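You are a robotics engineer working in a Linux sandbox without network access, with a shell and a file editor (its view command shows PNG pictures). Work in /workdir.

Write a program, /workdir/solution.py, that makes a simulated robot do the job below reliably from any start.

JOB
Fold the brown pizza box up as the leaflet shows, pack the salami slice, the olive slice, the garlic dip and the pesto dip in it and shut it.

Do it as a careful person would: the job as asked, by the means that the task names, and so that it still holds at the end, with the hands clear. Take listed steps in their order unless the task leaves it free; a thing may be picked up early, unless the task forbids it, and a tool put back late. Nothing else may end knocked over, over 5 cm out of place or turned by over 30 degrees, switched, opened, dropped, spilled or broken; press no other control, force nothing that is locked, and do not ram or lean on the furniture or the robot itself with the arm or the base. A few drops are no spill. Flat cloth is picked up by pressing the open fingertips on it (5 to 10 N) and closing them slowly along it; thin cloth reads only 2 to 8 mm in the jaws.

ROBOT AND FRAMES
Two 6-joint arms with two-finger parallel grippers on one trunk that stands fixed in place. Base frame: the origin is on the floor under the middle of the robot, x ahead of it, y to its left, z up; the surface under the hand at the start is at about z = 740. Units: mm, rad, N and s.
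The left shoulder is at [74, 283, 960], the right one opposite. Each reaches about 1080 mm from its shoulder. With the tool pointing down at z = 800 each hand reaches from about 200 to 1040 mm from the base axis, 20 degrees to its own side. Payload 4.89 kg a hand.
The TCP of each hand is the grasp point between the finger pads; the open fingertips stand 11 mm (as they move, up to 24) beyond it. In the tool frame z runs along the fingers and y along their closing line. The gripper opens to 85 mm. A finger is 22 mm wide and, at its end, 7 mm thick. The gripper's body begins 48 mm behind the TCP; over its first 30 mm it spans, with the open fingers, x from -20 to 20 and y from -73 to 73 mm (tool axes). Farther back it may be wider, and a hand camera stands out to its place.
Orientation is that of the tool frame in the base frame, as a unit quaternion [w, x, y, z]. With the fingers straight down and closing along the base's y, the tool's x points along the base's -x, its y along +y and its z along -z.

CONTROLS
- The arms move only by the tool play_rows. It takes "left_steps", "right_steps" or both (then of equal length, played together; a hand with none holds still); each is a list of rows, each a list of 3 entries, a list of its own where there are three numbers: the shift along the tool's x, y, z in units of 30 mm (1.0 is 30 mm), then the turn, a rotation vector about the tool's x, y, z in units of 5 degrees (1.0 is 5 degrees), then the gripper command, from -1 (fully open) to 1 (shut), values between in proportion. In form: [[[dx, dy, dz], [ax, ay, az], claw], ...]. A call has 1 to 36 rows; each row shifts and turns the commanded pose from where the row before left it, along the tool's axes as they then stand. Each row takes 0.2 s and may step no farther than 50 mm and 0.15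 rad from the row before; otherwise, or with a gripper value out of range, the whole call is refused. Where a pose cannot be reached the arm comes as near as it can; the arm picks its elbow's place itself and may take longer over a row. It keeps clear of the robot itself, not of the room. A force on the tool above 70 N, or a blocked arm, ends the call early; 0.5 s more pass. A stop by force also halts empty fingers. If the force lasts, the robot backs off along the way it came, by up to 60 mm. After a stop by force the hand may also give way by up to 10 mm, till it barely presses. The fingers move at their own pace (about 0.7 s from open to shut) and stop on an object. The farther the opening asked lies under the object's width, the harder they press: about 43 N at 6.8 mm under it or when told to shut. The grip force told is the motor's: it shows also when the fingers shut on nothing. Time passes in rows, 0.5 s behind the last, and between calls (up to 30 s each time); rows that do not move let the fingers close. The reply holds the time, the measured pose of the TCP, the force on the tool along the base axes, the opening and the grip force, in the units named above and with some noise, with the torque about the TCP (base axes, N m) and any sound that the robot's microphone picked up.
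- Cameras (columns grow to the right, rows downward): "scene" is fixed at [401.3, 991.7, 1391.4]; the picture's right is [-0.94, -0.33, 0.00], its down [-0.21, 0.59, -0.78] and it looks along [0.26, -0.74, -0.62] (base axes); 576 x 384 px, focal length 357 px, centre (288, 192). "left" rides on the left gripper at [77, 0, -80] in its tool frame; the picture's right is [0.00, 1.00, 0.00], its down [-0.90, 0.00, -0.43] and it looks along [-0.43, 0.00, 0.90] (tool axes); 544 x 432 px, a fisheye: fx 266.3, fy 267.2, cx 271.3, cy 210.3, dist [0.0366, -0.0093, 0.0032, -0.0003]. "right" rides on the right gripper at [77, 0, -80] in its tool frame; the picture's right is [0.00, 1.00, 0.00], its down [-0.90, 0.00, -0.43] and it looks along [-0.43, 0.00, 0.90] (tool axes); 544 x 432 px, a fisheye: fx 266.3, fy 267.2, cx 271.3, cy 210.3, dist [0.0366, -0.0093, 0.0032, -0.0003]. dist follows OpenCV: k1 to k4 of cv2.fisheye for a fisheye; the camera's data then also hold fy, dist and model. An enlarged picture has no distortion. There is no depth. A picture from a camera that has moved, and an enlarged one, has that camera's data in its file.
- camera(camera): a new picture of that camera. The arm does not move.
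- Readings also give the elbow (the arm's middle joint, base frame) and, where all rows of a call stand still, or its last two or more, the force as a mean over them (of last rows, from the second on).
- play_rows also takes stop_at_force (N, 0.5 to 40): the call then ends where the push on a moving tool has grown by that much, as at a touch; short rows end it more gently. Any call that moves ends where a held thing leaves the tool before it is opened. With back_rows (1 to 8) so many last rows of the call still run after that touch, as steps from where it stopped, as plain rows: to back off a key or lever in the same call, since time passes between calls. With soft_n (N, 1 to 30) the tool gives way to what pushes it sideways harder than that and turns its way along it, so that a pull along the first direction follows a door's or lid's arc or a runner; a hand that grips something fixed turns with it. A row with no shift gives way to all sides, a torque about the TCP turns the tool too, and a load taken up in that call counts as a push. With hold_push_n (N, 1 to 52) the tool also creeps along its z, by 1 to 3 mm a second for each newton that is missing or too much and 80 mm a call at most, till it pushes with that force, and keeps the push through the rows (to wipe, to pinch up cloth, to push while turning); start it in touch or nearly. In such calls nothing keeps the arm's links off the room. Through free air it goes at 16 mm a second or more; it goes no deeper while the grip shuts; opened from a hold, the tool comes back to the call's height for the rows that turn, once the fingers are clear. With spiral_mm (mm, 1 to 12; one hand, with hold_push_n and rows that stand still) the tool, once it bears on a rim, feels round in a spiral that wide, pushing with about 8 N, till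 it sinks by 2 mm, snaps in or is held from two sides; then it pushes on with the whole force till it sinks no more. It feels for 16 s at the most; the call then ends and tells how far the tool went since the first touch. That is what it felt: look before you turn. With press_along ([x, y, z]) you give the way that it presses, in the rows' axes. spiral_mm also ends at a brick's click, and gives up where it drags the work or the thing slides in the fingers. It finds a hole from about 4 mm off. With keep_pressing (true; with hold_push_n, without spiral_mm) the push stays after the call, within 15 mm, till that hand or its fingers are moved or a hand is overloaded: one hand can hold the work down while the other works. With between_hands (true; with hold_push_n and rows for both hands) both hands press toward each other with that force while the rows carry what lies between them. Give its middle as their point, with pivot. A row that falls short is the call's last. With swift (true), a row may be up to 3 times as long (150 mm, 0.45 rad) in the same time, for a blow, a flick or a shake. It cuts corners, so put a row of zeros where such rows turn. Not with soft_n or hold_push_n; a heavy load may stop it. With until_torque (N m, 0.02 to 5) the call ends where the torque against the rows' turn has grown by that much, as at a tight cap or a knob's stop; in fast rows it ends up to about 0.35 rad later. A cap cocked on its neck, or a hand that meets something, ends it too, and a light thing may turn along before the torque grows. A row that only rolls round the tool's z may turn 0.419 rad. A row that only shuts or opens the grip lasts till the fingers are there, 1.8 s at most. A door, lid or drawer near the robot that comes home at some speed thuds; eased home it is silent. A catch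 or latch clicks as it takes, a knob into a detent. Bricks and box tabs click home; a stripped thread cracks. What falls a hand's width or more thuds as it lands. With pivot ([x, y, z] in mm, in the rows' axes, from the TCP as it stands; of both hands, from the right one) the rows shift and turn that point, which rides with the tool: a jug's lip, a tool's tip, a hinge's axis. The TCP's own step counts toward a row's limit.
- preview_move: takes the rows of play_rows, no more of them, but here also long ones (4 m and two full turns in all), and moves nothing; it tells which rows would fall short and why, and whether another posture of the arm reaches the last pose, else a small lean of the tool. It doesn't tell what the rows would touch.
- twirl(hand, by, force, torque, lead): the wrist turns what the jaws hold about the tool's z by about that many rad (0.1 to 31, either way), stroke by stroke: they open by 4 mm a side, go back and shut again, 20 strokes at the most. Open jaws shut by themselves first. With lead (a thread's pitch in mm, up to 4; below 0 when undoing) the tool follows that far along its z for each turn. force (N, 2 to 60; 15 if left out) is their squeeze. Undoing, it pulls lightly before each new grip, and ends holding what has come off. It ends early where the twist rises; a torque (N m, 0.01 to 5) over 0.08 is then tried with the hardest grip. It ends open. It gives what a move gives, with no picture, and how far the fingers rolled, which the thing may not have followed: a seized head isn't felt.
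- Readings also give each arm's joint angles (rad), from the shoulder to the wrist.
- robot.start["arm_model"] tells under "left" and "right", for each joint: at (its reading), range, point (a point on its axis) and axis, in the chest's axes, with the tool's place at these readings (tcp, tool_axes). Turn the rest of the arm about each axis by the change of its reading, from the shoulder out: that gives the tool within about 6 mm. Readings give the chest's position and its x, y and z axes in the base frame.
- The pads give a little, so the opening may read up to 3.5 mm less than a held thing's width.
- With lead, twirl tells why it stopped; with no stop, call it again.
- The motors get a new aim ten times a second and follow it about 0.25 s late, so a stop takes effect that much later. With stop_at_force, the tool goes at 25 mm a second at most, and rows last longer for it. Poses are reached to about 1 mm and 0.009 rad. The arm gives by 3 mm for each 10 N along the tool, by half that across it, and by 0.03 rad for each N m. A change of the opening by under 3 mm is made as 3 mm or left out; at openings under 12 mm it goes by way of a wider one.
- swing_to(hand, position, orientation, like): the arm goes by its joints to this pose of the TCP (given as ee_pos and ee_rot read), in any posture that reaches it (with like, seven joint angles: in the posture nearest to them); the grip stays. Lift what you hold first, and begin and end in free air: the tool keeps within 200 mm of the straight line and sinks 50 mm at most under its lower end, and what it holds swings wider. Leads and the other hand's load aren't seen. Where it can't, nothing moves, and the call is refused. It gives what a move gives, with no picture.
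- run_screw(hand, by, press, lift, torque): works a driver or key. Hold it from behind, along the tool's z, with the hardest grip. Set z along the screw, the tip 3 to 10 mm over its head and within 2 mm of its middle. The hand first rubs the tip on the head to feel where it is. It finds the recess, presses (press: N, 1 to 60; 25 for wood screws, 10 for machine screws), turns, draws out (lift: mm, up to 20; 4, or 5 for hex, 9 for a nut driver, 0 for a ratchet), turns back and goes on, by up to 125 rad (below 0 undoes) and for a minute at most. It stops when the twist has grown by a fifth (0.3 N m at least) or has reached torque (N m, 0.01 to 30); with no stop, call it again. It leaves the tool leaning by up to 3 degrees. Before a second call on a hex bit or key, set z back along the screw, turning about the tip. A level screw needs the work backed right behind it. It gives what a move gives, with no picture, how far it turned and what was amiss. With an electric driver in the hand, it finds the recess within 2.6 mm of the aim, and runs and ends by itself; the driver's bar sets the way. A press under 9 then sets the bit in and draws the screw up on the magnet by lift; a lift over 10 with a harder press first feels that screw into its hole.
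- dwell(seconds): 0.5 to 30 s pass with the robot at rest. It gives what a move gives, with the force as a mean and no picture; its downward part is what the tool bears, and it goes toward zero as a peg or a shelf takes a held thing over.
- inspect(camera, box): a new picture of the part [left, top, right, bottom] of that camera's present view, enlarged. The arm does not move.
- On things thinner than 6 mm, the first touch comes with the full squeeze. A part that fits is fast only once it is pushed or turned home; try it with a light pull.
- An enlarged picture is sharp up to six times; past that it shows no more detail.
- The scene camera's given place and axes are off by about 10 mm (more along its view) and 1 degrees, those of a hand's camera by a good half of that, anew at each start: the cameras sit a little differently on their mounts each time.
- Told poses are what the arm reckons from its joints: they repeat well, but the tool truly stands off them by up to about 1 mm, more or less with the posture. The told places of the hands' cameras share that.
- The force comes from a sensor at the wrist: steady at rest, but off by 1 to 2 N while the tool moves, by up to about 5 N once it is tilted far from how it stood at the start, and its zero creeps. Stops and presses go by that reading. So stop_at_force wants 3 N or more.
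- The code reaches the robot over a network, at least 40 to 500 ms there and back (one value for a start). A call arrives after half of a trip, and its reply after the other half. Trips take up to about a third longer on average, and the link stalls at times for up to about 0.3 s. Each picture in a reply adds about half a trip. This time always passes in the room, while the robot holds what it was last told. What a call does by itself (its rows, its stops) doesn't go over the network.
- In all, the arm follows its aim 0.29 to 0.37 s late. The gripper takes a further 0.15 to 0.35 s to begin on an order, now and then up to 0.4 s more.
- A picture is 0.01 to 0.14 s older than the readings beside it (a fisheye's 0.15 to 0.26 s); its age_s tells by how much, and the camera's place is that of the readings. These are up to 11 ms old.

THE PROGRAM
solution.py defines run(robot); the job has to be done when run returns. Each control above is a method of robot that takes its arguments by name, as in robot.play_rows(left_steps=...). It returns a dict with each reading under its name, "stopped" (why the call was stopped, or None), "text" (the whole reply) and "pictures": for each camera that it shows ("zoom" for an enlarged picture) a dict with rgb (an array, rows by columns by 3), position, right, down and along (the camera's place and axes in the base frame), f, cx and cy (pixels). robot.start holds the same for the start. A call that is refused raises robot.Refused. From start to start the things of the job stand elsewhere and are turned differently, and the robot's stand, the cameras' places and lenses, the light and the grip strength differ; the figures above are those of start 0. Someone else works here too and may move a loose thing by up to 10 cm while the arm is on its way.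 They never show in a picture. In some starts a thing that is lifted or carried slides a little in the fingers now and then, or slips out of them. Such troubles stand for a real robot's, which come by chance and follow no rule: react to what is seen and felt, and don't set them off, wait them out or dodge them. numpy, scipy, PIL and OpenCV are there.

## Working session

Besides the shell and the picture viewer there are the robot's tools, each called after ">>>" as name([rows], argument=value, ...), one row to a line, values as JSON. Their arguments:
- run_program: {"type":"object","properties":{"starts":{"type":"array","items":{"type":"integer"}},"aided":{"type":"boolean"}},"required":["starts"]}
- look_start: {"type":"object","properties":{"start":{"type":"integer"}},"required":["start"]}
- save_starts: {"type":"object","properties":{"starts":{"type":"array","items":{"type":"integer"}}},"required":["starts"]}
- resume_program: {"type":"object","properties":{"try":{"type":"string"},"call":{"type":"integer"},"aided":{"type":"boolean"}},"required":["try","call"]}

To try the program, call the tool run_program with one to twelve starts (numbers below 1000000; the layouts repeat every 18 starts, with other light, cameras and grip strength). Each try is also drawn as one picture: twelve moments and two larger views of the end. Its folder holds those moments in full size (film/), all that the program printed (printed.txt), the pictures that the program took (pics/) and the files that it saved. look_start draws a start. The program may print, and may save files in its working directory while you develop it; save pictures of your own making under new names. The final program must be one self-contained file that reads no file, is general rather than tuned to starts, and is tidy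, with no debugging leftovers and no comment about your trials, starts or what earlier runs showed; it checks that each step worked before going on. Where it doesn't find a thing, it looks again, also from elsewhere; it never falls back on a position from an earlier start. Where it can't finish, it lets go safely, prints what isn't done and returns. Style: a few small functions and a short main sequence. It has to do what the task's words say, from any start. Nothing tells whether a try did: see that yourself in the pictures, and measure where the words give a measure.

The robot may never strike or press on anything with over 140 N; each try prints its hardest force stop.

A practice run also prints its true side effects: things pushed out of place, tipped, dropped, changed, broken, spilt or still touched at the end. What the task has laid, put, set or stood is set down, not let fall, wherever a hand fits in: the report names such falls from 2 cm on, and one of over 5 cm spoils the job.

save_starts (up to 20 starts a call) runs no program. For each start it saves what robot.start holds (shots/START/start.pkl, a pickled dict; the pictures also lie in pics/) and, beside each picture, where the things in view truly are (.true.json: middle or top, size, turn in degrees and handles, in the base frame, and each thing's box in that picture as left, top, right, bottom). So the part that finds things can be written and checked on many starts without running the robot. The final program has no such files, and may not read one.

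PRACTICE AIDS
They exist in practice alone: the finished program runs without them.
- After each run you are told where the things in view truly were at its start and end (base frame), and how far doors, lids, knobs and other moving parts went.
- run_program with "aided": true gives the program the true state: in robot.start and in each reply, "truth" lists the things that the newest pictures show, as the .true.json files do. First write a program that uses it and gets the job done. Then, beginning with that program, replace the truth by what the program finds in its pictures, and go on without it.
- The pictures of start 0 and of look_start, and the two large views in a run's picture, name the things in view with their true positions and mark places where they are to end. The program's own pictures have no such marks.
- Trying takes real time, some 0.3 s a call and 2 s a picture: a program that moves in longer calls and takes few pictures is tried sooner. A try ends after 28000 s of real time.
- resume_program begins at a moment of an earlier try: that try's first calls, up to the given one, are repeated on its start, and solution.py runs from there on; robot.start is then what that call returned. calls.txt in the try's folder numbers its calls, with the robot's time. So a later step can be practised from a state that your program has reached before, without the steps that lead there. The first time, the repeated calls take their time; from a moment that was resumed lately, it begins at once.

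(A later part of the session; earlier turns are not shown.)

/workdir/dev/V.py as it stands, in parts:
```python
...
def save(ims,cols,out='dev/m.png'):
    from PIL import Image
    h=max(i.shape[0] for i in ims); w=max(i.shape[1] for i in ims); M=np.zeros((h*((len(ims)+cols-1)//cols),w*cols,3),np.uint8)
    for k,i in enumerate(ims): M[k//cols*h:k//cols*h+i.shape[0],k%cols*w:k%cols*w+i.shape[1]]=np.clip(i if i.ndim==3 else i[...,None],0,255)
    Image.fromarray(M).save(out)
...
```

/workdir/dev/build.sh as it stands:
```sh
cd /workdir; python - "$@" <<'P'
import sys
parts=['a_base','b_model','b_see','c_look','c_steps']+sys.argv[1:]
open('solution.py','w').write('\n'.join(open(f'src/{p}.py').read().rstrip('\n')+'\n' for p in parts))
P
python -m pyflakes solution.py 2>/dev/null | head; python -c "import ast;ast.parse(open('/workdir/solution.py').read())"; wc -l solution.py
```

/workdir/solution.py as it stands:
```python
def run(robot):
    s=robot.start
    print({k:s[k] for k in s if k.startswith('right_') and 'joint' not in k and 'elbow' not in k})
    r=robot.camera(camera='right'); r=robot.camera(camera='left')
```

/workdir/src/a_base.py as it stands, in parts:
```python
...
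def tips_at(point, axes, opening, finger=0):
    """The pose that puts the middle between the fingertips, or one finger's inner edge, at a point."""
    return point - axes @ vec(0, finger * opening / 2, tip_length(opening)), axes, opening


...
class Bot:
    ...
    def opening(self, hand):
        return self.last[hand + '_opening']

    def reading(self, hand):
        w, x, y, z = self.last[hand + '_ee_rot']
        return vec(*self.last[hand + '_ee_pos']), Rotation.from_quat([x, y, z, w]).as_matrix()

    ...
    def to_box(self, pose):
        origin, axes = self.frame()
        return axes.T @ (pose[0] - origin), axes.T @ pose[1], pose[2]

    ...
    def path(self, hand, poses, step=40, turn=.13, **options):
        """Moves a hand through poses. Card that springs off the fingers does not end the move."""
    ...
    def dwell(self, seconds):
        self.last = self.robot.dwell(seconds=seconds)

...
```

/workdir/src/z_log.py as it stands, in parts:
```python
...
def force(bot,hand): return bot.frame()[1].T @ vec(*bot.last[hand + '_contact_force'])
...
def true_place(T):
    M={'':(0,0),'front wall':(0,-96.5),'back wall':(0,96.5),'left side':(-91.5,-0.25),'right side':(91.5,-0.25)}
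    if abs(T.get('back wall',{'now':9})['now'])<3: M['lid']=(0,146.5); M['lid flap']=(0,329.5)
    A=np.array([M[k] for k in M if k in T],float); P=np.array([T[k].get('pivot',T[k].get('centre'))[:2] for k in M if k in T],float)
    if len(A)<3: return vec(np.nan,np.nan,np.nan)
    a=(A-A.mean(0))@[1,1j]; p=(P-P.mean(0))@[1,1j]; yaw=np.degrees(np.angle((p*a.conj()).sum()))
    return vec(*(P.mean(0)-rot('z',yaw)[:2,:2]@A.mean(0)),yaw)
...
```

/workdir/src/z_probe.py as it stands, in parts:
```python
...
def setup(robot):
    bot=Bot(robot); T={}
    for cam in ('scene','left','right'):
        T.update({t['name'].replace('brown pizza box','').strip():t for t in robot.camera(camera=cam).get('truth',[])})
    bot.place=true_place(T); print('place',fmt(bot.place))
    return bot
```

>>> resume_program(try="077_start149", call=82)

```text
start 149: the program ran to its end; ended at 253 s after 2 calls; force stops 0; side effects: pizza box is still touched; pizza box front is still touched; pizza box inner is still touched; picture: runs/083_start149/film.png
truly, at the start (base frame, mm): brown pizza box middle [804.0, 150.0, 741.0], turned -6.0 degrees; salami slice middle [952.0, -218.0, 760.0], turned 77.0 degrees; brown pizza box inside top [804.0, 152.0, 743.0], turned -6.0 degrees; olive slice middle [872.0, -200.0, 760.0], turned 77.0 degrees; garlic dip middle [784.0, -215.0, 763.0], turned 77.0 degrees; pesto dip middle [760.0, -138.0, 763.0], turned 77.0 degrees; brown pizza box left side middle [688.0, 161.0, 741.0], turned to 0.0 degrees (shut 90.0, open 0.0); brown pizza box left back ear middle [700.0, 282.0, 741.0], turned to 0.0 degrees (shut 90.0, open 0.0); brown pizza box left front ear middle [676.0, 40.0, 741.0], turned to -0.0 degrees (shut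 90.0, open 0.0); bristle head middle [678.0, -475.0, 759.0], turned -90.0 degrees; soap valve middle [748.0, -405.0, 752.0], turned -90.0 degrees; brown pizza box left lid wing middle [721.0, 401.0, 741.0], turned to 0.0 degrees (shut 90.0, open 0.0); brown pizza box back wall middle [816.0, 271.0, 741.0], turned to -0.0 degrees (shut 90.0, open 0.0); brown pizza box front wall middle [792.0, 29.0, 741.0], turned to -0.0 degrees (shut 90.0, open 0.0)
truly, at the end (base frame, mm): brown pizza box middle [769.0, 144.0, 741.0], turned 1.0 degrees; salami slice middle [952.0, -218.0, 760.0], turned 77.0 degrees; brown pizza box inside top [769.0, 145.0, 743.0], turned 1.0 degrees; olive slice middle [872.0, -200.0, 760.0], turned 77.0 degrees; garlic dip middle [784.0, -215.0, 763.0], turned 77.0 degrees; pesto dip middle [760.0, -138.0, 763.0], turned 77.0 degrees; brown pizza box wall top middle [771.0, 50.0, 792.0], turned to 88.1 degrees (shut 90.0, open 0.0); brown pizza box inner wall middle [771.0, 77.0, 790.0], turned to 7.9 degrees (shut 90.0, open 0.0); brown pizza box front wall middle [771.0, 47.0, 767.0], turned to 88.9 degrees (shut 90.0, open 0.0); brown pizza box back wall middle [767.0, 265.0, 742.0], turned to 0.6 degrees (shut 90.0, open 0.0); brown pizza box right front ear middle [834.0, 57.0, 767.0], turned to 100.9 degrees (shut 90.0, open 0.0); brown pizza box left front ear middle [703.0, 67.0, 766.0], turned to 127.0 degrees (shut 90.0, open 0.0); brown pizza box left side middle [679.0, 142.0, 767.0], turned to 91.6 degrees (shut 90.0, open 0.0); brown pizza box left back ear middle [676.0, 263.0, 766.0], turned to -0.8 degrees (shut 90.0, open 0.0); brown pizza box right side middle [861.0, 145.0, 767.0], turned to 89.5 degrees (shut 90.0,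 open 0.0); brown pizza box right back ear middle [859.0, 267.0, 766.0], turned to -0.8 degrees (shut 90.0, open 0.0)
truly, parts that move: brown pizza box left side turns from 90 (shut) to 0 (open) degrees: 0 at the start, 0 to 91.6 on the way, 91.6 at the end; brown pizza box left back ear turns from 90 (shut) to 0 (open) degrees: 0 at the start, -0.8 to 0 on the way, -0.8 at the end; brown pizza box left front ear turns from 90 (shut) to 0 (open) degrees: -0 at the start, -0 to 127.1 on the way, 127 at the end; brown pizza box left lid wing turns from 90 (shut) to 0 (open) degrees: 0 at the start, 0 to 0 on the way, 0 at the end; brown pizza box back wall turns from 90 (shut) to 0 (open) degrees: -0 at the start, -0 to 0.6 on the way, 0.6 at the end; brown pizza box front wall turns from 90 (shut) to 0 (open) degrees: -0 at the start, -0.2 to 88.9 on the way, 88.9 at the end; brown pizza box inner wall turns from 90 (shut) to 0 (open) degrees: 6.6 at the start, -1.1 to 7.9 on the way, 7.9 at the end; brown pizza box wall top turns from 90 (shut) to 0 (open) degrees: 85.3 at the start, 38.7 to 89.1 on the way, 88.1 at the end
{'right_ee_pos': [769.6, 58.4, 815.2], 'right_ee_rot': [0.001, -0.012, 1.0, 0.021], 'right_contact_force': [-12.4, -4.4, 42.3], 'right_torque': [1.12, 0.41, -0.05], 'right_opening': 28.0, 'right_grasp_force': 24.5}
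```

```bash
cd /workdir; for f in $(grep -l crease_wall_top runs/0[56]*/log.txt | tail -60); do echo "$f $(grep -B14 -m1 -E 'crease_wall_top' $f | grep ' T ' | tail -1 | sed -E 's/[0-9]+ T //') | $(grep  -E ' T ' $f | grep LS= | grep RS= | head -1 | sed -E 's/.*\) //') | $(grep fold_front $f | sed -n 2p | sed -E 's/.*\) d/d/; s/op.*//')"; done | cut -c6-220 | sed 's/.log.txt//'
```

```text
053_start19 (762.8 140.3 -0.6) LFE=85 LS=82 RFE=83 RS=79 | LS=82 RS=82 | d (0.0 0.0 0.0) F (-0.6 1.1 2.3) 
053_start22 (664.8 222.2 -0.0) LFE=87 LS=83 RFE=82 RS=80 | LS=83 RS=82 | d (0.0 0.0 0.0) F (1.6 0.8 3.0) 
054_start19 (760.2 139.5 -1.1) LFE=87 LS=82 RFE=82 RS=79 | LS=82 RS=82 | d (0.0 0.0 0.0) F (0.7 4.6 1.6) 
054_start22 (665.4 222.8 0.2) LFE=89 LS=83 RFE=82 RS=80 | LS=83 RS=83 | d (0.0 0.0 0.0) F (1.3 -0.1 2.7) 
054_start24 (663.6 142.0 0.9) LFE=86 LS=83 RFE=83 RS=79 | LS=82 RS=82 | d (0.6 -0.3 5.3) F (0.1 0.2 9.6) 
054_start26 (715.6 181.7 0.3) LFE=88 LS=83 RFE=84 RS=79 | LS=83 RS=82 | d (-0.0 0.3 17.4) F (-6.5 -2.4 29.6) 
054_start30 (764.1 237.8 -0.5) LFE=88 LS=82 RFE=83 RS=79 | LS=82 RS=82 | d (0.0 0.0 0.0) F (1.2 -0.6 0.6) 
054_start33 (763.4 139.5 0.3) LFE=87 LS=82 RFE=82 RS=79 | LS=82 RS=82 | d (0.0 0.0 0.0) F (-1.8 0.3 0.7) 
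055_start20 (713.4 140.7 -0.9) LFE=86 LS=83 RFE=82 RS=80 | LS=83 RS=82 | d (0.0 0.0 0.0) F (-1.4 1.2 1.3) 
055_start21 (662.8 163.3 -0.6) LFE=87 LS=83 RFE=82 RS=79 | LS=83 RS=82 | d (0.0 0.0 0.0) F (-1.9 -0.0 0.6) 
055_start23 (765.7 140.8 0.1) LFE=90 LS=82 RFE=83 RS=78 | LS=82 RS=81 | d (0.0 0.0 0.0) F (-0.0 -0.2 2.8) 
055_start25 (712.9 148.7 -1.1) LFE=84 LS=81 RFE=82 RS=80 | LS=82 RS=82 | d (0.2 0.6 4.4) F (-0.8 1.7 7.9) 
055_start27 (764.1 138.5 -1.6) LFE=85 LS=82 RFE=81 RS=77 | LS=82 RS=81 | d (0.0 0.0 0.0) F (-1.0 -3.7 2.4) 
055_start29 (717.2 142.2 1.8) LFE=86 LS=83 RFE=82 RS=80 | LS=82 RS=82 | d (0.0 0.0 0.0) F (-0.6 -0.1 1.8) 
055_start31 (660.4 142.2 -0.2) LFE=87 LS=83 RFE=83 RS=79 | LS=83 RS=81 | d (0.1 0.5 16.7) F (-8.3 -4.1 30.7) 
055_start32 (664.6 138.3 0.2) LFE=87 LS=83 RFE=83 RS=79 | LS=83 RS=82 | d (0.0 0.0 0.0) F (-1.4 0.5 1.5) 
055_start34 (663.8 262.3 -0.0) LFE=83 LS=81 RFE=81 RS=79 | LS=82 RS=82 | d (0.0 0.0 0.0) F (1.0 3.6 2.2) 
055_start36 (612.8 259.7 -0.1) LFE=86 LS=83 RFE=82 RS=80 | LS=83 RS=82 | d (0.0 0.0 0.0) F (1.6 2.9 2.2) 
055_start46 (610.8 169.2 0.6) LFE=86 LS=83 RFE=82 RS=79 | LS=83 RS=82 | d (0.3 0.5 3.6) F (-0.5 3.4 5.9) 
055_start53 (614.8 140.8 -1.2) LFE=87 LS=83 RFE=82 RS=79 | LS=82 RS=82 | d (0.6 -0.0 3.8) F (-0.2 1.2 5.8) 
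062_start37 (761.7 140.0 -0.4) LFE=45 LS=84 RFE=40 RS=81 | LS=83 RS=39 | d (0.0 0.0 0.0) F (-0.6 -1.1 2.7) 
062_start39 (661.5 161.8 -0.7) LFE=45 LS=84 RFE=41 RS=81 | LS=84 RS=40 | d (0.0 0.0 0.0) F (0.3 -0.3 2.3) 
064_start37 (762.8 141.2 -0.6) LFE=86 LS=82 RFE=82 RS=80 | LS=82 RS=82 | d (0.0 0.0 0.0) F (-0.5 -0.2 2.6) 
064_start39 (663.5 164.7 -0.4) LFE=88 LS=83 RFE=82 RS=79 | LS=83 RS=82 | d (0.0 0.0 0.0) F (0.8 2.3 3.1) 
065_start37 (762.6 140.5 -0.3) LFE=86 LS=82 RFE=82 RS=79 | LS=82 RS=82 | d (-0.6 -2.1 0.2) F (-1.2 -6.2 0.1) 
065_start39 (661.2 164.3 -0.6) LFE=86 LS=83 RFE=83 RS=80 | LS=83 RS=82 | d (0.4 -1.1 0.1) F (1.3 -1.2 1.2) 
066_start44 (714.9 182.5 0.1) LFE=86 LS=83 RFE=84 RS=79 | LS=83 RS=81 | d (0.0 0.0 0.0) F (-0.8 -1.7 2.0) 
066_start51 (763.6 139.5 0.3) LFE=86 LS=82 RFE=84 RS=78 | LS=82 RS=82 | d (0.0 1.0 16.8) F (-7.3 -0.8 29.2) 
066_start54 (618.2 292.3 1.8) LFE=85 LS=81 RFE=83 RS=80 | LS=83 RS=82 | d (0.0 0.0 0.0) F (0.3 1.1 2.0) 
067_start44 (714.9 183.2 0.5) LFE=85 LS=83 RFE=84 RS=78 | LS=82 RS=81 | d (0.3 0.6 17.2) F (-5.0 -3.1 28.6) 
067_start48 (731.6 288.8 0.7) LFE=85 LS=81 RFE=82 RS=78 | LS=82 RS=82 | d (0.0 0.0 0.0) F (0.7 -1.5 1.7) 
067_start51 (762.2 138.8 0.0) LFE=85 LS=82 RFE=83 RS=79 | LS=82 RS=82 | d (0.0 0.0 0.0) F (0.7 1.4 1.6) 
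```

```bash
cd /workdir; python - <<'P'
from PIL import Image
import glob
fs=sorted(glob.glob('runs/082_start149/pics/*right.png'))[-1:]+sorted(glob.glob('runs/083_start149/pics/*right.png'))[-1:]+sorted(glob.glob('runs/082_start149/pics/*left.png'))[-1:]+sorted(glob.glob('runs/083_start149/pics/*left.png'))[-1:]
print(fs)
m=Image.new('RGB',(1088,864))
for i,f in enumerate(fs): m.paste(Image.open(f),(544*(i%2),432*(i//2)))
m.save('dev/m.png')
P
```

```text
['runs/082_start149/pics/111_right.png', 'runs/083_start149/pics/112_right.png', 'runs/082_start149/pics/112_left.png', 'runs/083_start149/pics/113_left.png']
```

View /workdir/dev/m.png

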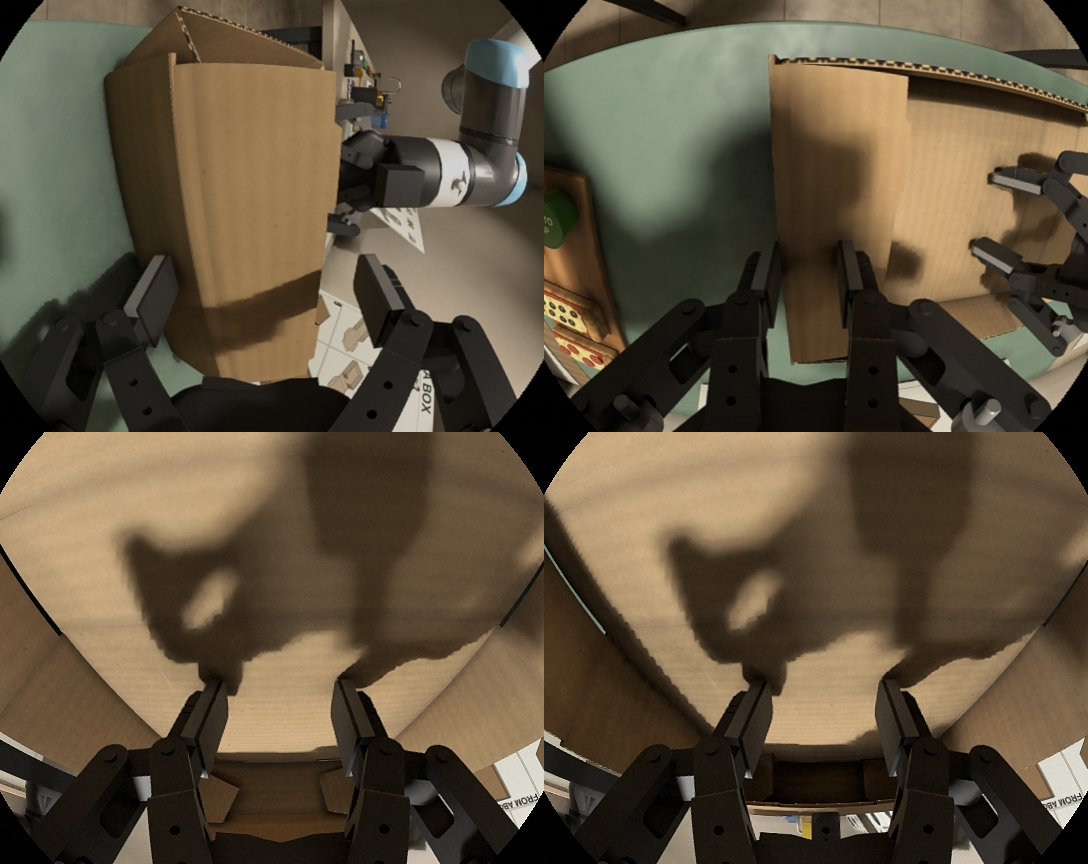

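```bash
cd /workdir; python - <<'P'
from PIL import Image
fs=[f'runs/077_start149/pics/{n}.png' for n in ('068_left','083_right','091_right','099_right')]
m=Image.new('RGB',(1088,864))
for i,f in enumerate(fs): m.paste(Image.open(f),(544*(i%2),432*(i//2)))
m.save('dev/m.png')
P
```

```text
(no output)
```

View /workdir/dev/m.png

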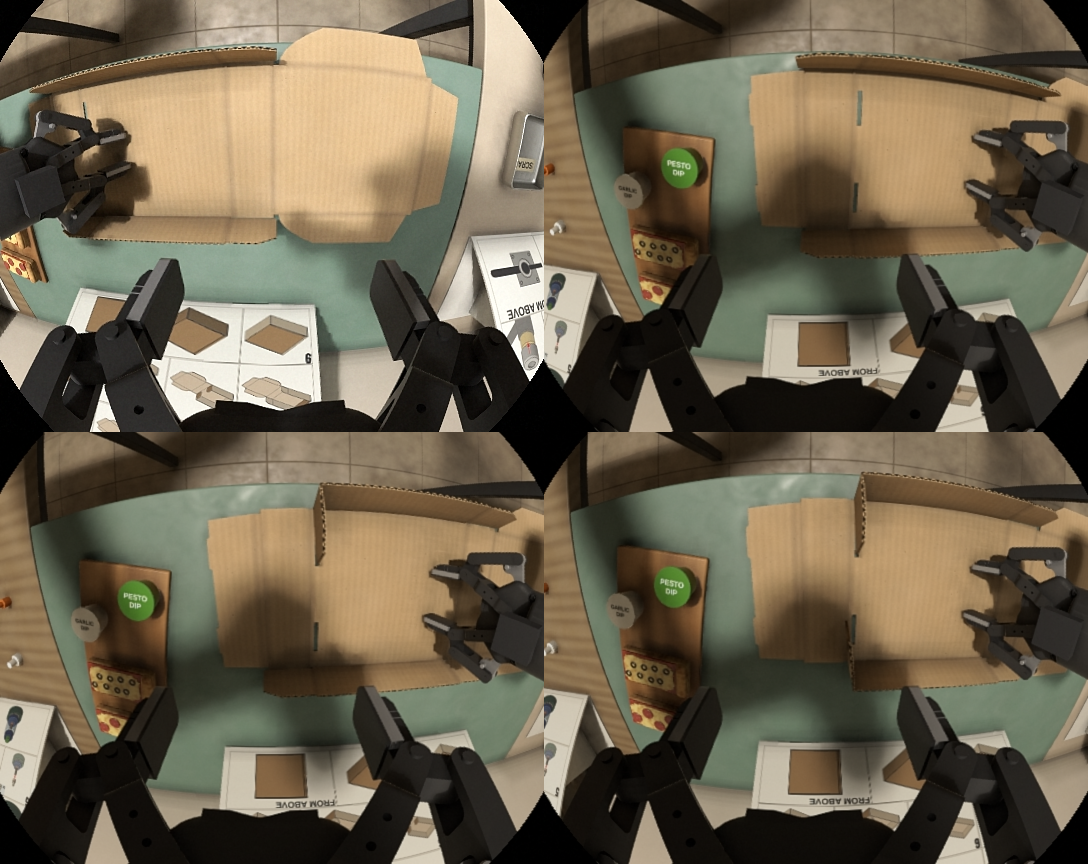

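```bash
cd /workdir; cat > src/z_p1.py <<'E'

def run(robot):
    bot=setup(robot); print(fmt(bot.to_box((*bot.reading(RIGHT),0))[0]),fmt(force(bot,RIGHT)),bot.opening(RIGHT))
    side,end,axes=NEAR,FRONT,DOWN
    def at(angle):
        outward, along = vec(side * cos(angle), end * sin(angle), 0), vec(-side * sin(angle), end * cos(angle), 0)
        thickness = np.abs(outward @ axes[:, :2]) @ [11, 7] + 1.5
        return tips_at(vec(side * 92.5, end * 93.3, 10) + 42 * along + thickness * outward, axes, 0)
    print('nominal',fmt(at(142)[0]))
E
bash dev/build.sh z_log z_probe z_p1; for f in $(grep -l crease_wall_top runs/0[56]*/log.txt | tail -60 | head -20); do grep -E 'fold_ear r' $f | sed -n 2p | cut -c1-100; done; grep -E -B3 -A12 -m1 'fold_ear r' runs/067_start51/log.txt | cut -c1-160
```

```text
1237 solution.py
64 fold_ear r (-54.7 -69.1 34.9) d (0.5 0.1 0.4) F (0.4 -0.3 1.5) op 0.0 21.7 | (-6.3 -1.3 44.9) 
64 fold_ear r (-54.4 -69.2 35.3) d (0.9 -0.1 0.8) F (1.1 -0.9 2.3) op 0.0 26.9 | (-5.4 -1.7 43.7) 
64 fold_ear r (-55.2 -68.9 34.7) d (-0.0 0.2 0.2) F (0.7 -0.9 1.3) op 0.0 18.1 | (-7.4 2.1 45.3) 
64 fold_ear r (-54.9 -68.5 34.7) d (0.4 0.6 0.2) F (0.0 -0.8 1.2) op 0.0 27.1 | (-4.9 0.3 43.6) 
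64 fold_ear r (-54.9 -69.2 35.3) d (0.3 -0.0 0.8) F (0.9 -0.5 2.0) op 0.0 30.6 | (-3.4 -0.3 43.5) 
64 fold_ear r (-54.7 -68.5 34.6) d (0.5 0.7 0.1) F (0.5 -1.0 2.5) op 0.0 33.4 | (-4.7 -2.2 45.8) 
71 fold_ear r (-55.1 -69.1 35.1) d (0.1 0.1 0.6) F (0.2 -0.8 1.8) op 0.0 19.5 | (-4.1 -3.0 45.3) 
64 fold_ear r (-55.0 -69.5 34.4) d (0.2 -0.4 -0.1) F (0.5 -1.5 2.3) op 0.0 34.4 | (-4.5 0.3 44.0) 
64 fold_ear r (-55.3 -69.4 35.3) d (-0.0 -0.3 0.8) F (1.0 -1.0 0.4) op 0.0 29.0 | (-4.9 -2.5 43.5) 
64 fold_ear r (-55.4 -69.0 34.2) d (-0.1 0.1 -0.3) F (0.5 -1.3 0.6) op 0.0 27.2 | (-4.1 -3.8 45.4) 
64 fold_ear r (-54.9 -68.7 34.3) d (0.3 0.4 -0.2) F (0.5 -1.2 3.0) op 0.0 17.7 | (-4.1 0.3 43.4) 
64 fold_ear r (-55.3 -68.7 34.9) d (-0.1 0.5 0.4) F (0.7 -0.7 0.6) op 0.0 27.5 | (-5.7 -0.7 44.4) 
64 fold_ear r (-55.0 -68.7 34.7) d (0.2 0.4 0.2) F (0.5 -0.8 2.3) op 0.0 17.4 | (-4.3 -0.6 43.8) 
64 fold_ear r (-54.7 -69.4 35.0) d (0.5 -0.3 0.5) F (0.4 -1.2 1.6) op 0.0 27.7 | (-4.3 -1.0 45.0) 
71 fold_ear r (-54.9 -68.5 34.8) d (0.4 0.6 0.3) F (0.4 -1.2 1.4) op 0.0 29.2 | (-4.0 0.7 43.7) 
57 fold_ear r (-55.1 -69.0 35.1) d (0.1 0.1 0.6) F (0.6 -1.4 1.3) op 0.0 23.8 | (-2.7 -2.2 44.2) 
64 fold_ear r (-54.5 -69.3 35.3) d (0.7 -0.2 0.8) F (0.8 -0.4 1.8) op 0.0 25.7 | (-3.7 -3.7 45.2) 
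64 fold_ear r (-55.0 -68.3 35.2) d (0.3 0.9 0.7) F (0.6 -0.7 1.4) op 0.0 21.2 | (-5.3 -2.0 45.0) 
64 fold_ear r (-55.4 -69.3 34.7) d (-0.2 -0.2 0.2) F (0.1 -0.9 2.2) op 0.0 22.6 | (-5.0 -1.8 45.3) 
64 fold_ear r (-55.2 -69.6 35.1) d (-0.0 -0.5 0.6) F (0.3 -1.5 1.5) op 0.0 33.1 | (-4.3 0.4 45.1) 
61 look r (9.8 -139.4 199.7) d (-0.2 0.6 -0.3) F (-0.5 -0.1 -0.1) op 85.3 0.0 | (-8.1 -2.6 44.6) 
62 T (760.8 138.3 -0.0) LS=82 RS=82
62 FIT - True 322 err (0.5 -0.3 0.2) dev () [321, 321, 322]
63 fold_ear r (-121.2 -127.1 99.8) d (0.3 -0.2 0.3) F (-0.2 0.2 -0.1) op 0.0 16.4 | (-7.7 -2.8 44.2) 
64 fold_ear r (-55.0 -69.0 35.0) d (0.2 0.1 0.5) F (0.6 -0.2 1.6) op 0.0 16.4 | (-7.1 -2.5 44.0) 
65 dwell (-7.1 -1.9 43.8) (0.8 0.6 1.9)
66 fold_ear r (-62.8 -126.1 104.4) d (-0.1 -0.5 -0.1) F (0.2 -0.1 -0.6) op 0.0 16.1 | (-7.4 -1.8 43.6) 
67 look r (10.1 -139.9 200.6) d (0.1 0.1 0.6) F (-0.3 -0.2 -0.6) op 85.3 0.0 | (-7.1 -2.4 43.9) 
68 T (761.9 138.7 0.1) LFE=85 LS=82 RS=81
68 FIT near front ear True 312 err (0.2 0.1 0.1) dev (-1.0) [308, 291, 274, 312, 312, 312]
69 fold_ear r (121.4 -141.4 94.7) d (0.3 -0.3 -0.3) F (0.3 -0.3 1.6) op 0.0 15.8 | (-7.3 -2.0 43.6) 
70 fold_ear r (55.9 -82.8 30.1) d (0.0 -0.1 0.1) F (0.1 0.1 1.9) op 0.0 14.7 | (-7.1 -2.0 43.7) 
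71 dwell (-6.9 -1.7 43.5) (0.2 -0.0 1.6)
72 fold_ear r (61.7 -138.1 100.4) d (-0.4 0.6 0.4) F (1.0 0.1 1.8) op 0.0 15.9 | (-6.9 -1.4 43.1) 
73 look r (9.7 -139.5 200.6) d (-0.3 0.5 0.6) F (-0.3 0.5 -0.6) op 84.8 0.1 | (-6.9 -1.9 43.6) 
74 T (762.2 138.8 0.0) LFE=85 LS=82 RFE=83 RS=79
```

>>> resume_program(try="077_start149", call=64, aided=true)

```text
start 149: the program ran to its end; ended at 178 s after 3 calls; force stops 0; side effects: pizza box is still touched; pizza box left front ear is still touched; picture: runs/084_start149/film.png
truly, at the start (base frame, mm): brown pizza box middle [804.0, 150.0, 741.0], turned -6.0 degrees; salami slice middle [952.0, -218.0, 760.0], turned 77.0 degrees; brown pizza box inside top [804.0, 152.0, 743.0], turned -6.0 degrees; olive slice middle [872.0, -200.0, 760.0], turned 77.0 degrees; garlic dip middle [784.0, -215.0, 763.0], turned 77.0 degrees; pesto dip middle [760.0, -138.0, 763.0], turned 77.0 degrees; brown pizza box left side middle [688.0, 161.0, 741.0], turned to 0.0 degrees (shut 90.0, open 0.0); brown pizza box left back ear middle [700.0, 282.0, 741.0], turned to 0.0 degrees (shut 90.0, open 0.0); brown pizza box left front ear middle [676.0, 40.0, 741.0], turned to -0.0 degrees (shut 90.0, open 0.0); bristle head middle [678.0, -475.0, 759.0], turned -90.0 degrees; soap valve middle [748.0, -405.0, 752.0], turned -90.0 degrees; brown pizza box left lid wing middle [721.0, 401.0, 741.0], turned to 0.0 degrees (shut 90.0, open 0.0); brown pizza box back wall middle [816.0, 271.0, 741.0], turned to -0.0 degrees (shut 90.0, open 0.0); brown pizza box front wall middle [792.0, 29.0, 741.0], turned to -0.0 degrees (shut 90.0, open 0.0)
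truly, at the end (base frame, mm): brown pizza box middle [768.0, 144.0, 741.0], turned 1.0 degrees; salami slice middle [952.0, -218.0, 760.0], turned 77.0 degrees; brown pizza box inside top [768.0, 145.0, 743.0], turned 1.0 degrees; olive slice middle [872.0, -200.0, 760.0], turned 77.0 degrees; garlic dip middle [784.0, -215.0, 763.0], turned 77.0 degrees; pesto dip middle [760.0, -138.0, 763.0], turned 77.0 degrees; brown pizza box left front ear middle [688.0, 74.0, 768.0], turned to 151.2 degrees (shut 90.0, open 0.0); brown pizza box back wall middle [765.0, 265.0, 742.0], turned to 0.5 degrees (shut 90.0, open 0.0); brown pizza box left side middle [673.0, 141.0, 766.0], turned to 81.4 degrees (shut 90.0, open 0.0); brown pizza box front wall middle [771.0, 22.0, 742.0], turned to -0.0 degrees (shut 90.0, open 0.0); brown pizza box wall top middle [772.0, -7.0, 742.0], turned to 0.8 degrees (shut 90.0, open 0.0); brown pizza box left back ear middle [670.0, 263.0, 766.0], turned to -0.8 degrees (shut 90.0, open 0.0); brown pizza box right side middle [863.0, 146.0, 766.0], turned to 81.2 degrees (shut 90.0, open 0.0); brown pizza box right back ear middle [861.0, 267.0, 766.0], turned to -0.9 degrees (shut 90.0, open 0.0); brown pizza box inner wall middle [772.0, -34.0, 742.0], turned to -0.0 degrees (shut 90.0, open 0.0); brown pizza box right front ear middle [867.0, 23.0, 766.0], turned to -0.9 degrees (shut 90.0, open 0.0)
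truly, parts that move: brown pizza box left side turns from 90 (shut) to 0 (open) degrees: 0 at the start, 0 to 136.9 on the way, 81.4 at the end; brown pizza box left back ear turns from 90 (shut) to 0 (open) degrees: 0 at the start, -4.9 to 0 on the way, -0.8 at the end; brown pizza box left front ear turns from 90 (shut) to 0 (open) degrees: -0 at the start, -4.9 to 151.3 on the way, 151.2 at the end; brown pizza box left lid wing turns from 90 (shut) to 0 (open) degrees: 0 at the start, 0 to 0.2 on the way, 0.1 at the end; brown pizza box back wall turns from 90 (shut) to 0 (open) degrees: -0 at the start, -0 to 0.5 on the way, 0.5 at the end; brown pizza box front wall turns from 90 (shut) to 0 (open) degrees: -0 at the start, -0 to 0.1 on the way, -0 at the end; brown pizza box right back ear turns from 90 (shut) to 0 (open) degrees: 0 at the start, -4.7 to 0.1 on the way, -0.9 at the end; brown pizza box lid turns from 90 (shut) to 0 (open) degrees: 0 at the start, -0.2 to 0 on the way, -0.2 at the end
place (768.2 143.7 1.4)
(-64.2 -70.0 34.1) (0.4 -1.1 0.5) 0.0
nominal (-55.2 -69.1 34.5)
```

```bash
cd /workdir; cat > src/z_p1.py <<'E'

def run(robot):
    bot=setup(robot)
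    for h in HANDS: print(h,fmt(bot.to_box((*bot.reading(h),0))[0]),fmt(bot.reading(h)[0]),fmt(force(bot,h)),bot.opening(h))
E
bash dev/build.sh z_log z_probe z_p1; sed -n 49,63p runs/077_start149/calls.txt | tr '\n' ';'; sed -n '/^50 /,/^63 /p' runs/067_start51/log.txt | cut -c1-150; cat src/b_model.py | sed -n 95,224p
```

```text
1232 solution.py
49 143.8 s play_rows;50 143.9 s camera;51 146.8 s play_rows;52 147.7 s play_rows;53 149.3 s play_rows;54 150.3 s play_rows;55 151.3 s play_rows;56 152.6 s play_rows;57 154.6 s play_rows;58 159.2 s play_rows;59 162.5 s play_rows;60 165.0 s play_rows;61 169.6 s play_rows;62 169.7 s camera;63 172.4 s play_rows;50 T (760.8 138.3 -0.0) LS=82 RS=82
50 FIT far side True 358 err (0.7 0.6 0.2) dev (-0.3) [353, 335, 353, 358, 358, 355]
51 park l (10.9 149.2 260.2) d (0.4 -0.5 0.0) F (-0.3 -0.2 0.0) op 85.3 0.0 | (-4.3 -1.2 45.3) 
52 park l (11.0 149.2 260.0) d (0.1 -0.0 -0.2) F (-0.2 -0.1 0.2) op 85.3 0.1 | (-4.4 -1.6 45.8) 
53 park l (-80.1 230.8 199.7) d (-0.1 0.8 -0.3) F (-0.0 -0.7 0.2) op 85.3 0.0 | (-4.2 -1.7 45.4) 
54 park r (-2.5 -45.3 41.5) d (0.0 0.0 0.0) F (0.5 0.5 0.2) op 34.9 0.1 | (0.1 -0.6 0.0) stopped in row 1 (right hand): the held thing left the tool; 
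55 park r (0.1 -46.0 67.7) d (-0.2 -0.3 0.2) F (0.5 0.3 0.7) op 30.4 0.1 | (0.2 -0.3 0.2) 
56 park r (-0.2 -45.8 170.1) d (-0.3 0.2 0.1) F (0.8 0.1 0.8) op 30.4 0.1 | (-0.0 -0.2 0.3) 
57 park r (-80.1 -229.5 199.2) d (-0.1 0.5 -0.8) F (0.4 0.4 1.0) op 30.0 0.2 | (-0.2 -0.6 0.3) 
58 pin l (-1.0 58.3 80.9) d (-1.0 -0.6 0.7) F (-0.8 -0.5 0.2) op 50.4 0.0 | (0.7 0.5 1.0) 
59 pin l (-0.5 58.5 26.6) d (0.0 0.0 0.0) F (-1.3 -0.1 1.5) op 50.4 0.1 | (1.1 0.1 1.0) TOUCH
60 pin l (0.4 57.8 24.3) d (0.9 -0.7 -2.3) F (-7.5 -3.1 42.8) op 56.8 12.9 | (0.8 0.6 1.0) 
61 look r (9.8 -139.4 199.7) d (-0.2 0.6 -0.3) F (-0.5 -0.1 -0.1) op 85.3 0.0 | (-8.1 -2.6 44.6) 
62 T (760.8 138.3 -0.0) LS=82 RS=82
62 FIT - True 322 err (0.5 -0.3 0.2) dev () [321, 321, 322]
63 fold_ear r (-121.2 -127.1 99.8) d (0.3 -0.2 0.3) F (-0.2 0.2 -0.1) op 0.0 16.4 | (-7.7 -2.8 44.2) 

def box_mask(picture, place, folds, zoom=1):
    """The part of a picture that the box should cover."""
    mask, frames = np.zeros(np.multiply(picture['rgb'].shape[:2], zoom), np.uint8), panel_frames(place, folds)
    for name, part in PANELS.items():
        rings = np.int32(((project(picture, placed(frames[name], part.outline)) + .5) * zoom - .5) * 16)
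        for polygon in (*rings, *np.stack([*rings, *np.roll(rings, 1, 1)[::-1]], 1)):
            cv2.fillPoly(mask, [polygon], 1, shift=4)
    return mask


def silhouette(picture, place, folds):
    """The points on the box's outline in a picture: their panels, flat places, pixels and outward normals."""
    frames, found = panel_frames(place, folds), []
    for name, part in PANELS.items():
        pixels = project(picture, placed(frames[name], part.outline))
        along = np.roll(pixels, 1, 1) - np.roll(pixels, -1, 1)
        normals = along[..., ::-1] * [1, -1] / (np.linalg.norm(along, axis=-1, keepdims=True) + 1e-9)
        found += [(np.full(pixels.shape[:2], name), part.outline, pixels, sign * normals) for sign in (1, -1)]
    names, points, pixels, normals = (np.concatenate(column, 1) for column in zip(*found))
    mask = box_mask(picture, place, folds, 3)
    covered = [sample(mask, (pixels + normals * out) * 3 + 1) > .5 for out in (-2, .8, 3, 6)]
    keep = covered[0] & ~np.any(covered[1:], 0)
    return names[keep], points[keep], pixels[keep], normals[keep]


def card_edges(picture, pixels, normals, reach):
    """How far along each normal the warm colour of the card ends, and whether it does so clearly."""
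    steps = np.arange(-reach - 3, reach + 3.1, .5)
    rgb = 8 + sample(cv2.GaussianBlur(np.float32(picture['rgb']), (0, 0), .7),
                     pixels[:, None] + normals[:, None] * steps[:, None])
    warmth, tint, light = rgb[..., 0] - rgb[..., 2], rgb[..., 0] / rgb[..., 2], rgb.sum(-1)
    fall = warmth[:, 3:-7] - warmth[:, 7:-3]
    card_ends = (tint[:, :-10] > 1.15) & (fall > 4 + .007 * light[:, :-10])
    if reach > 3:                                       # a wide search must not take shade or a gripper for the edge
        card_ends &= (tint[:, :-10] > 1.05 * tint[:, 10:]) & (light[:, 10:] > .2 * light[:, :-10])
    peaks = (card_ends[:, 1:-1] & (fall[:, 1:-1] >= np.maximum(fall[:, :-2], fall[:, 2:]))) * fall[:, 1:-1]
    peak = peaks.argmax(1)
    a, b, c = (fall[np.arange(len(fall)), peak + k] for k in range(3))
    return steps[peak + 6] + .25 * (a - c) / np.minimum(a - 2 * b + c, -1e-6), peaks.any(1)


def outline_pairs(picture, place, folds, reach):
    """Pairs points of the box's outline with edges in the picture; also tells how many it tried."""
    names, points, pixels, normals = silhouette(picture, place, folds)
    if len(names) == 0:
        return (names, points, pixels, normals), 0
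    offset, clear = card_edges(picture, pixels, normals, reach)
    return (names[clear], points[clear], (pixels + normals * offset[:, None])[clear], normals[clear]), len(names)


def fit_box(pictures, place, folds, calibrate=False):
    """Fits the box's place, its folds that are not locked and maybe the camera's mount to its outline."""
    loose = [name for name in folds if folds[name] != TRAY.get(name) and 'ear' not in name.split()]
    first = np.r_[place, [folds[name] for name in loose], pictures[0]['mount'] if calibrate else []]
    spread = np.r_[20, 20, 8, [4] * len(loose), [5, 5, 5, .5, .5, .5] if calibrate else []]

    def unpack(values):
        mounted = [{**picture, 'mount': values[-6:]} for picture in pictures] if calibrate else pictures
        return mounted, values[:3], {**folds, **dict(zip(loose, values[3:]))}

    def misses(values, pairs, scale):
        mounted, *state = unpack(values)
        frames, result = panel_frames(*state), [(values - first) / spread]
        for picture, (names, points, edges, normals) in zip(mounted, pairs):
            world = np.zeros_like(points)
            for name in np.unique(names):
                world[names == name] = placed(frames[name], points[names == name])
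            miss = ((project(picture, world) - edges) * normals).sum(1)
            result.append(miss / (1 + (miss / scale) ** 2) ** .45)
        return np.concatenate(result)

    values = first
    for reach in 14, 7, 4, 2, 2:
        mounted, *state = unpack(values)
        pairs, tried = zip(*(outline_pairs(picture, *state, reach) for picture in mounted))
        values = least_squares(misses, values, args=(pairs, reach / 4), x_scale=spread, max_nfev=8).x
    mounted, *state = unpack(values)
    hits = (np.abs(misses(values, pairs, np.inf)[len(values):]) < 1.5).sum()
    return Fit(2 * hits - sum(tried), hits > max(120, .5 * sum(tried)), *state, mounted[0]['mount'])


def seek_box(picture, place, folds):
    """The place at which the box, as it would look at a given place, best covers what has the colour of card."""
    middle = vec(*place[:2], TABLE_Z)
    rgb, points = plan_view(picture, middle, 850, 5)
    card = np.float32(np.clip(rgb @ vec(2, -1, -1) / (rgb.sum(-1) + 20) - .12, -.13, .13) * (rgb.max(-1) > 35))
    shape, best = plan_view(picture, middle, 450, 5, box_mask(picture, place, folds))[0], (-np.inf,)
    for turn in range(-48, 49, 3):
        inside = cv2.warpAffine(shape, cv2.getRotationMatrix2D((90, 90), turn, 1), shape.shape)
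        rim = cv2.dilate(inside, np.ones((11, 11))) - inside
        scores = cv2.matchTemplate(card, inside / (inside.sum() + 1) - rim / (rim.sum() + 1), cv2.TM_CCORR)
        i, j = np.unravel_index(scores.argmax(), scores.shape)
        best = max(best, (scores[i, j], *points[i + 90, j + 90, :2], place[2] + turn))
    return vec(*best[1:])


def ear_angle(picture, fit, name):
    """An ear has card behind it and so no outline; the flutes that show in its upper edge tell its angle."""
    grey = np.log(cv2.GaussianBlur(np.float32(picture['rgb']).mean(-1), (0, 0), .7) + 8)
    rough, outline = cv2.GaussianBlur(np.abs(cv2.Laplacian(grey, -1)), (0, 0), 1.5), PANELS[name].outline
    edge = outline[:, np.all(np.abs(outline[0, :, :2]) > [130, 105], 1)]
    frames = {angle: panel_frames(fit.place, {**fit.folds, name: angle})[name] for angle in range(0, 121, 4)}
    return max(frames, key=lambda angle: np.median(sample(rough, project(picture, placed(frames[angle], edge)))))


def locate(picture, place, folds, wanted):
    """The best fit among the box with the wanted folds, with lesser ones, and shoved to another place."""
    def folded(share):
        return {**folds, **{name: angle - (1 - share) * (angle - folds.get(name, 0)) for name, angle in wanted.items()}}

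    others = [fit_box([picture], place, folded(share)) for share in (.6, .3, 0) if wanted]
    rival = best_of(*others, fit_box([picture], seek_box(picture, place, folded(1)), folded(1)))
    fit = best_of(*(fit_box([picture], start, folded(1)) for start in (place, rival.place)))
    fit = rival if rival.score > fit.score + 20 else fit
    ears = {name: ear_angle(picture, fit, name) for name in wanted if name.endswith(' ear') and wanted != TRAY}
    return fit._replace(folds={**fit.folds, **ears})


def free_table(picture, place):
    """The x of the green table's near edge, and the y up to which things stand beyond the flat blank's front."""
    rgb, points = plan_view(picture, vec(*place[:2], TABLE_Z), 460, 2)
    blank = plan_view(picture, vec(*place[:2], TABLE_Z), 460, 2, box_mask(picture, place, {}))[0] > .5
    red, green, _ = np.moveaxis(cv2.GaussianBlur(rgb, (0, 0), 1.2) + 8, -1, 0)
    bare = (red / green < .83 * np.median((red / green)[blank])) & (green > 30)
    x, y = points[:, 0, 0], points[0, :, 1]
    edge = x[np.argmax(cv2.medianBlur(np.uint8(bare), 5).sum(1) > 40)]
    taken = ~bare & (cv2.dilate(np.uint8(blank), np.ones((9, 9))) == 0)
    taken = cv2.morphologyEx(np.uint8(taken[(x > edge + 12) & (x < edge + 230)]), cv2.MORPH_OPEN, np.ones((5, 5)))
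    return edge, y[taken.any(0) & (y < place[1] - 170)].max(initial=y[0])
```

>>> resume_program(try="077_start149", call=61, aided=true)

```text
start 149: the program ran to its end; ended at 170 s after 3 calls; force stops 0; side effects: pizza box is still touched; picture: runs/085_start149/film.png
truly, at the start (base frame, mm): brown pizza box middle [804.0, 150.0, 741.0], turned -6.0 degrees; salami slice middle [952.0, -218.0, 760.0], turned 77.0 degrees; brown pizza box inside top [804.0, 152.0, 743.0], turned -6.0 degrees; olive slice middle [872.0, -200.0, 760.0], turned 77.0 degrees; garlic dip middle [784.0, -215.0, 763.0], turned 77.0 degrees; pesto dip middle [760.0, -138.0, 763.0], turned 77.0 degrees; brown pizza box left side middle [688.0, 161.0, 741.0], turned to 0.0 degrees (shut 90.0, open 0.0); brown pizza box left back ear middle [700.0, 282.0, 741.0], turned to 0.0 degrees (shut 90.0, open 0.0); brown pizza box left front ear middle [676.0, 40.0, 741.0], turned to -0.0 degrees (shut 90.0, open 0.0); bristle head middle [678.0, -475.0, 759.0], turned -90.0 degrees; soap valve middle [748.0, -405.0, 752.0], turned -90.0 degrees; brown pizza box left lid wing middle [721.0, 401.0, 741.0], turned to 0.0 degrees (shut 90.0, open 0.0); brown pizza box back wall middle [816.0, 271.0, 741.0], turned to -0.0 degrees (shut 90.0, open 0.0); brown pizza box front wall middle [792.0, 29.0, 741.0], turned to -0.0 degrees (shut 90.0, open 0.0)
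truly, at the end (base frame, mm): brown pizza box middle [762.0, 140.0, 741.0], turned -1.0 degrees; salami slice middle [952.0, -218.0, 760.0], turned 77.0 degrees; brown pizza box inside top [762.0, 142.0, 743.0], turned -1.0 degrees; olive slice middle [872.0, -200.0, 760.0], turned 77.0 degrees; garlic dip middle [784.0, -215.0, 763.0], turned 77.0 degrees; pesto dip middle [760.0, -138.0, 763.0], turned 77.0 degrees; brown pizza box back wall middle [763.0, 262.0, 741.0], turned to 0.2 degrees (shut 90.0, open 0.0); brown pizza box left side middle [667.0, 141.0, 766.0], turned to 81.3 degrees (shut 90.0, open 0.0); brown pizza box right side middle [857.0, 139.0, 766.0], turned to 81.2 degrees (shut 90.0, open 0.0); brown pizza box left back ear middle [668.0, 262.0, 766.0], turned to -0.9 degrees (shut 90.0, open 0.0); brown pizza box right back ear middle [859.0, 260.0, 766.0], turned to -0.9 degrees (shut 90.0, open 0.0); brown pizza box lid middle [764.0, 378.0, 742.0], turned to -0.2 degrees (shut 90.0, open 0.0); brown pizza box front wall middle [761.0, 18.0, 742.0], turned to 0.1 degrees (shut 90.0, open 0.0); brown pizza box right front ear middle [856.0, 17.0, 766.0], turned to -0.9 degrees (shut 90.0, open 0.0); brown pizza box wall top middle [760.0, -10.0, 742.0], turned to 0.2 degrees (shut 90.0, open 0.0); brown pizza box inner wall middle [760.0, -38.0, 742.0], turned to -0.0 degrees (shut 90.0, open 0.0)
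truly, parts that move: brown pizza box left side turns from 90 (shut) to 0 (open) degrees: 0 at the start, 0 to 136.9 on the way, 81.3 at the end; brown pizza box left back ear turns from 90 (shut) to 0 (open) degrees: 0 at the start, -4.9 to 0 on the way, -0.9 at the end; brown pizza box left front ear turns from 90 (shut) to 0 (open) degrees: -0 at the start, -4.9 to -0 on the way, -0.8 at the end; brown pizza box left lid wing turns from 90 (shut) to 0 (open) degrees: 0 at the start, 0 to 0.2 on the way, 0.1 at the end; brown pizza box back wall turns from 90 (shut) to 0 (open) degrees: -0 at the start, -0 to 0.2 on the way, 0.2 at the end; brown pizza box front wall turns from 90 (shut) to 0 (open) degrees: -0 at the start, -0 to 0.1 on the way, 0.1 at the end; brown pizza box right back ear turns from 90 (shut) to 0 (open) degrees: 0 at the start, -4.7 to 0.1 on the way, -0.9 at the end; brown pizza box lid turns from 90 (shut) to 0 (open) degrees: 0 at the start, -0.2 to 0 on the way, -0.2 at the end
place (761.8 140.2 -0.6)
left (-0.2 59.6 24.3) (762.1 199.8 764.3) (-8.2 -3.7 44.6) 52.4
right (9.4 -139.8 199.9) (769.8 0.3 939.9) (-0.4 -0.4 -0.1) 84.8
```

>>> resume_program(try="077_start149", call=63, aided=true)

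```text
start 149: the program ran to its end; ended at 173 s after 3 calls; force stops 0; side effects: pizza box is still touched; picture: runs/086_start149/film.png
truly, at the start (base frame, mm): brown pizza box middle [804.0, 150.0, 741.0], turned -6.0 degrees; salami slice middle [952.0, -218.0, 760.0], turned 77.0 degrees; brown pizza box inside top [804.0, 152.0, 743.0], turned -6.0 degrees; olive slice middle [872.0, -200.0, 760.0], turned 77.0 degrees; garlic dip middle [784.0, -215.0, 763.0], turned 77.0 degrees; pesto dip middle [760.0, -138.0, 763.0], turned 77.0 degrees; brown pizza box left side middle [688.0, 161.0, 741.0], turned to 0.0 degrees (shut 90.0, open 0.0); brown pizza box left back ear middle [700.0, 282.0, 741.0], turned to 0.0 degrees (shut 90.0, open 0.0); brown pizza box left front ear middle [676.0, 40.0, 741.0], turned to -0.0 degrees (shut 90.0, open 0.0); bristle head middle [678.0, -475.0, 759.0], turned -90.0 degrees; soap valve middle [748.0, -405.0, 752.0], turned -90.0 degrees; brown pizza box left lid wing middle [721.0, 401.0, 741.0], turned to 0.0 degrees (shut 90.0, open 0.0); brown pizza box back wall middle [816.0, 271.0, 741.0], turned to -0.0 degrees (shut 90.0, open 0.0); brown pizza box front wall middle [792.0, 29.0, 741.0], turned to -0.0 degrees (shut 90.0, open 0.0)
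truly, at the end (base frame, mm): brown pizza box middle [762.0, 140.0, 741.0], turned -1.0 degrees; salami slice middle [952.0, -218.0, 760.0], turned 77.0 degrees; brown pizza box inside top [762.0, 142.0, 743.0], turned -1.0 degrees; olive slice middle [872.0, -200.0, 760.0], turned 77.0 degrees; garlic dip middle [784.0, -215.0, 763.0], turned 77.0 degrees; pesto dip middle [760.0, -138.0, 763.0], turned 77.0 degrees; brown pizza box back wall middle [763.0, 262.0, 741.0], turned to 0.2 degrees (shut 90.0, open 0.0); brown pizza box left front ear middle [665.0, 19.0, 766.0], turned to -0.8 degrees (shut 90.0, open 0.0); brown pizza box left side middle [667.0, 141.0, 766.0], turned to 81.3 degrees (shut 90.0, open 0.0); brown pizza box right side middle [857.0, 139.0, 766.0], turned to 81.2 degrees (shut 90.0, open 0.0); brown pizza box left back ear middle [668.0, 262.0, 766.0], turned to -0.9 degrees (shut 90.0, open 0.0); brown pizza box right back ear middle [859.0, 260.0, 766.0], turned to -0.9 degrees (shut 90.0, open 0.0); brown pizza box front wall middle [761.0, 18.0, 742.0], turned to 0.1 degrees (shut 90.0, open 0.0); brown pizza box wall top middle [760.0, -10.0, 742.0], turned to 0.2 degrees (shut 90.0, open 0.0); brown pizza box inner wall middle [760.0, -38.0, 742.0], turned to -0.0 degrees (shut 90.0, open 0.0); brown pizza box lid middle [765.0, 378.0, 742.0], turned to -0.2 degrees (shut 90.0, open 0.0)
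truly, parts that move: brown pizza box left side turns from 90 (shut) to 0 (open) degrees: 0 at the start, 0 to 81.3 on the way, 81.3 at the end; brown pizza box left back ear turns from 90 (shut) to 0 (open) degrees: 0 at the start, -0.9 to 0 on the way, -0.9 at the end; brown pizza box left front ear turns from 90 (shut) to 0 (open) degrees: -0 at the start, -0.8 to -0 on the way, -0.8 at the end; brown pizza box left lid wing turns from 90 (shut) to 0 (open) degrees: 0 at the start, 0 to 0 on the way, 0 at the end; brown pizza box back wall turns from 90 (shut) to 0 (open) degrees: -0 at the start, -0 to 0.2 on the way, 0.2 at the end; brown pizza box front wall turns from 90 (shut) to 0 (open) degrees: -0 at the start, -0 to 0.1 on the way, 0.1 at the end; brown pizza box right side turns from 90 (shut) to 0 (open) degrees: 81.2 at the start, 81.2 to 81.2 on the way, 81.2 at the end; brown pizza box right back ear turns from 90 (shut) to 0 (open) degrees: -0.9 at the start, -0.9 to -0.9 on the way, -0.9 at the end
place (761.9 140.2 -0.7)
left (-0.4 59.6 24.3) (762.2 199.8 764.3) (-7.5 -3.3 43.9) 52.4
right (-122.1 -126.4 100.4) (638.3 15.3 840.4) (-0.1 -0.0 -0.1) 0.0
```

```bash
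cd /workdir; cat > src/z_p1.py <<'E'

def allang(bot):
    T={}
    for cam in ('left','scene'):
        T.update({t['name'].replace('brown pizza box','').strip():t for t in bot.robot.camera(camera=cam).get('truth',[])})
    return fmt(true_place(T))+' '+' '.join(f"{SH[n]}={T[n]['now']:.0f}" for n in ('left side','left front ear') if n in T)
def run(robot):
    bot=setup(robot); bot.place=vec(761.2,140.4,-.6)
    side,end,axes=NEAR,FRONT,DOWN
    def at(angle):
        outward, along = vec(side * cos(angle), end * sin(angle), 0), vec(-side * sin(angle), end * cos(angle), 0)
        thickness = np.abs(outward @ axes[:, :2]) @ [11, 7] + 1.5
        return tips_at(vec(side * 92.5, end * 93.3, 10) + 42 * along + thickness * outward, axes, 0)
    for a in (-22,0,20,40,60,90,120,142,'d',127,112,97,82,67,60):
        if a=='d': bot.dwell(12)
        else: bot.path(RIGHT,[at(a)])
        print(a,fmt(force(bot,RIGHT)),fmt(force(bot,LEFT)),allang(bot))
E
bash dev/build.sh z_log z_probe z_p1
```

```text
1245 solution.py
```

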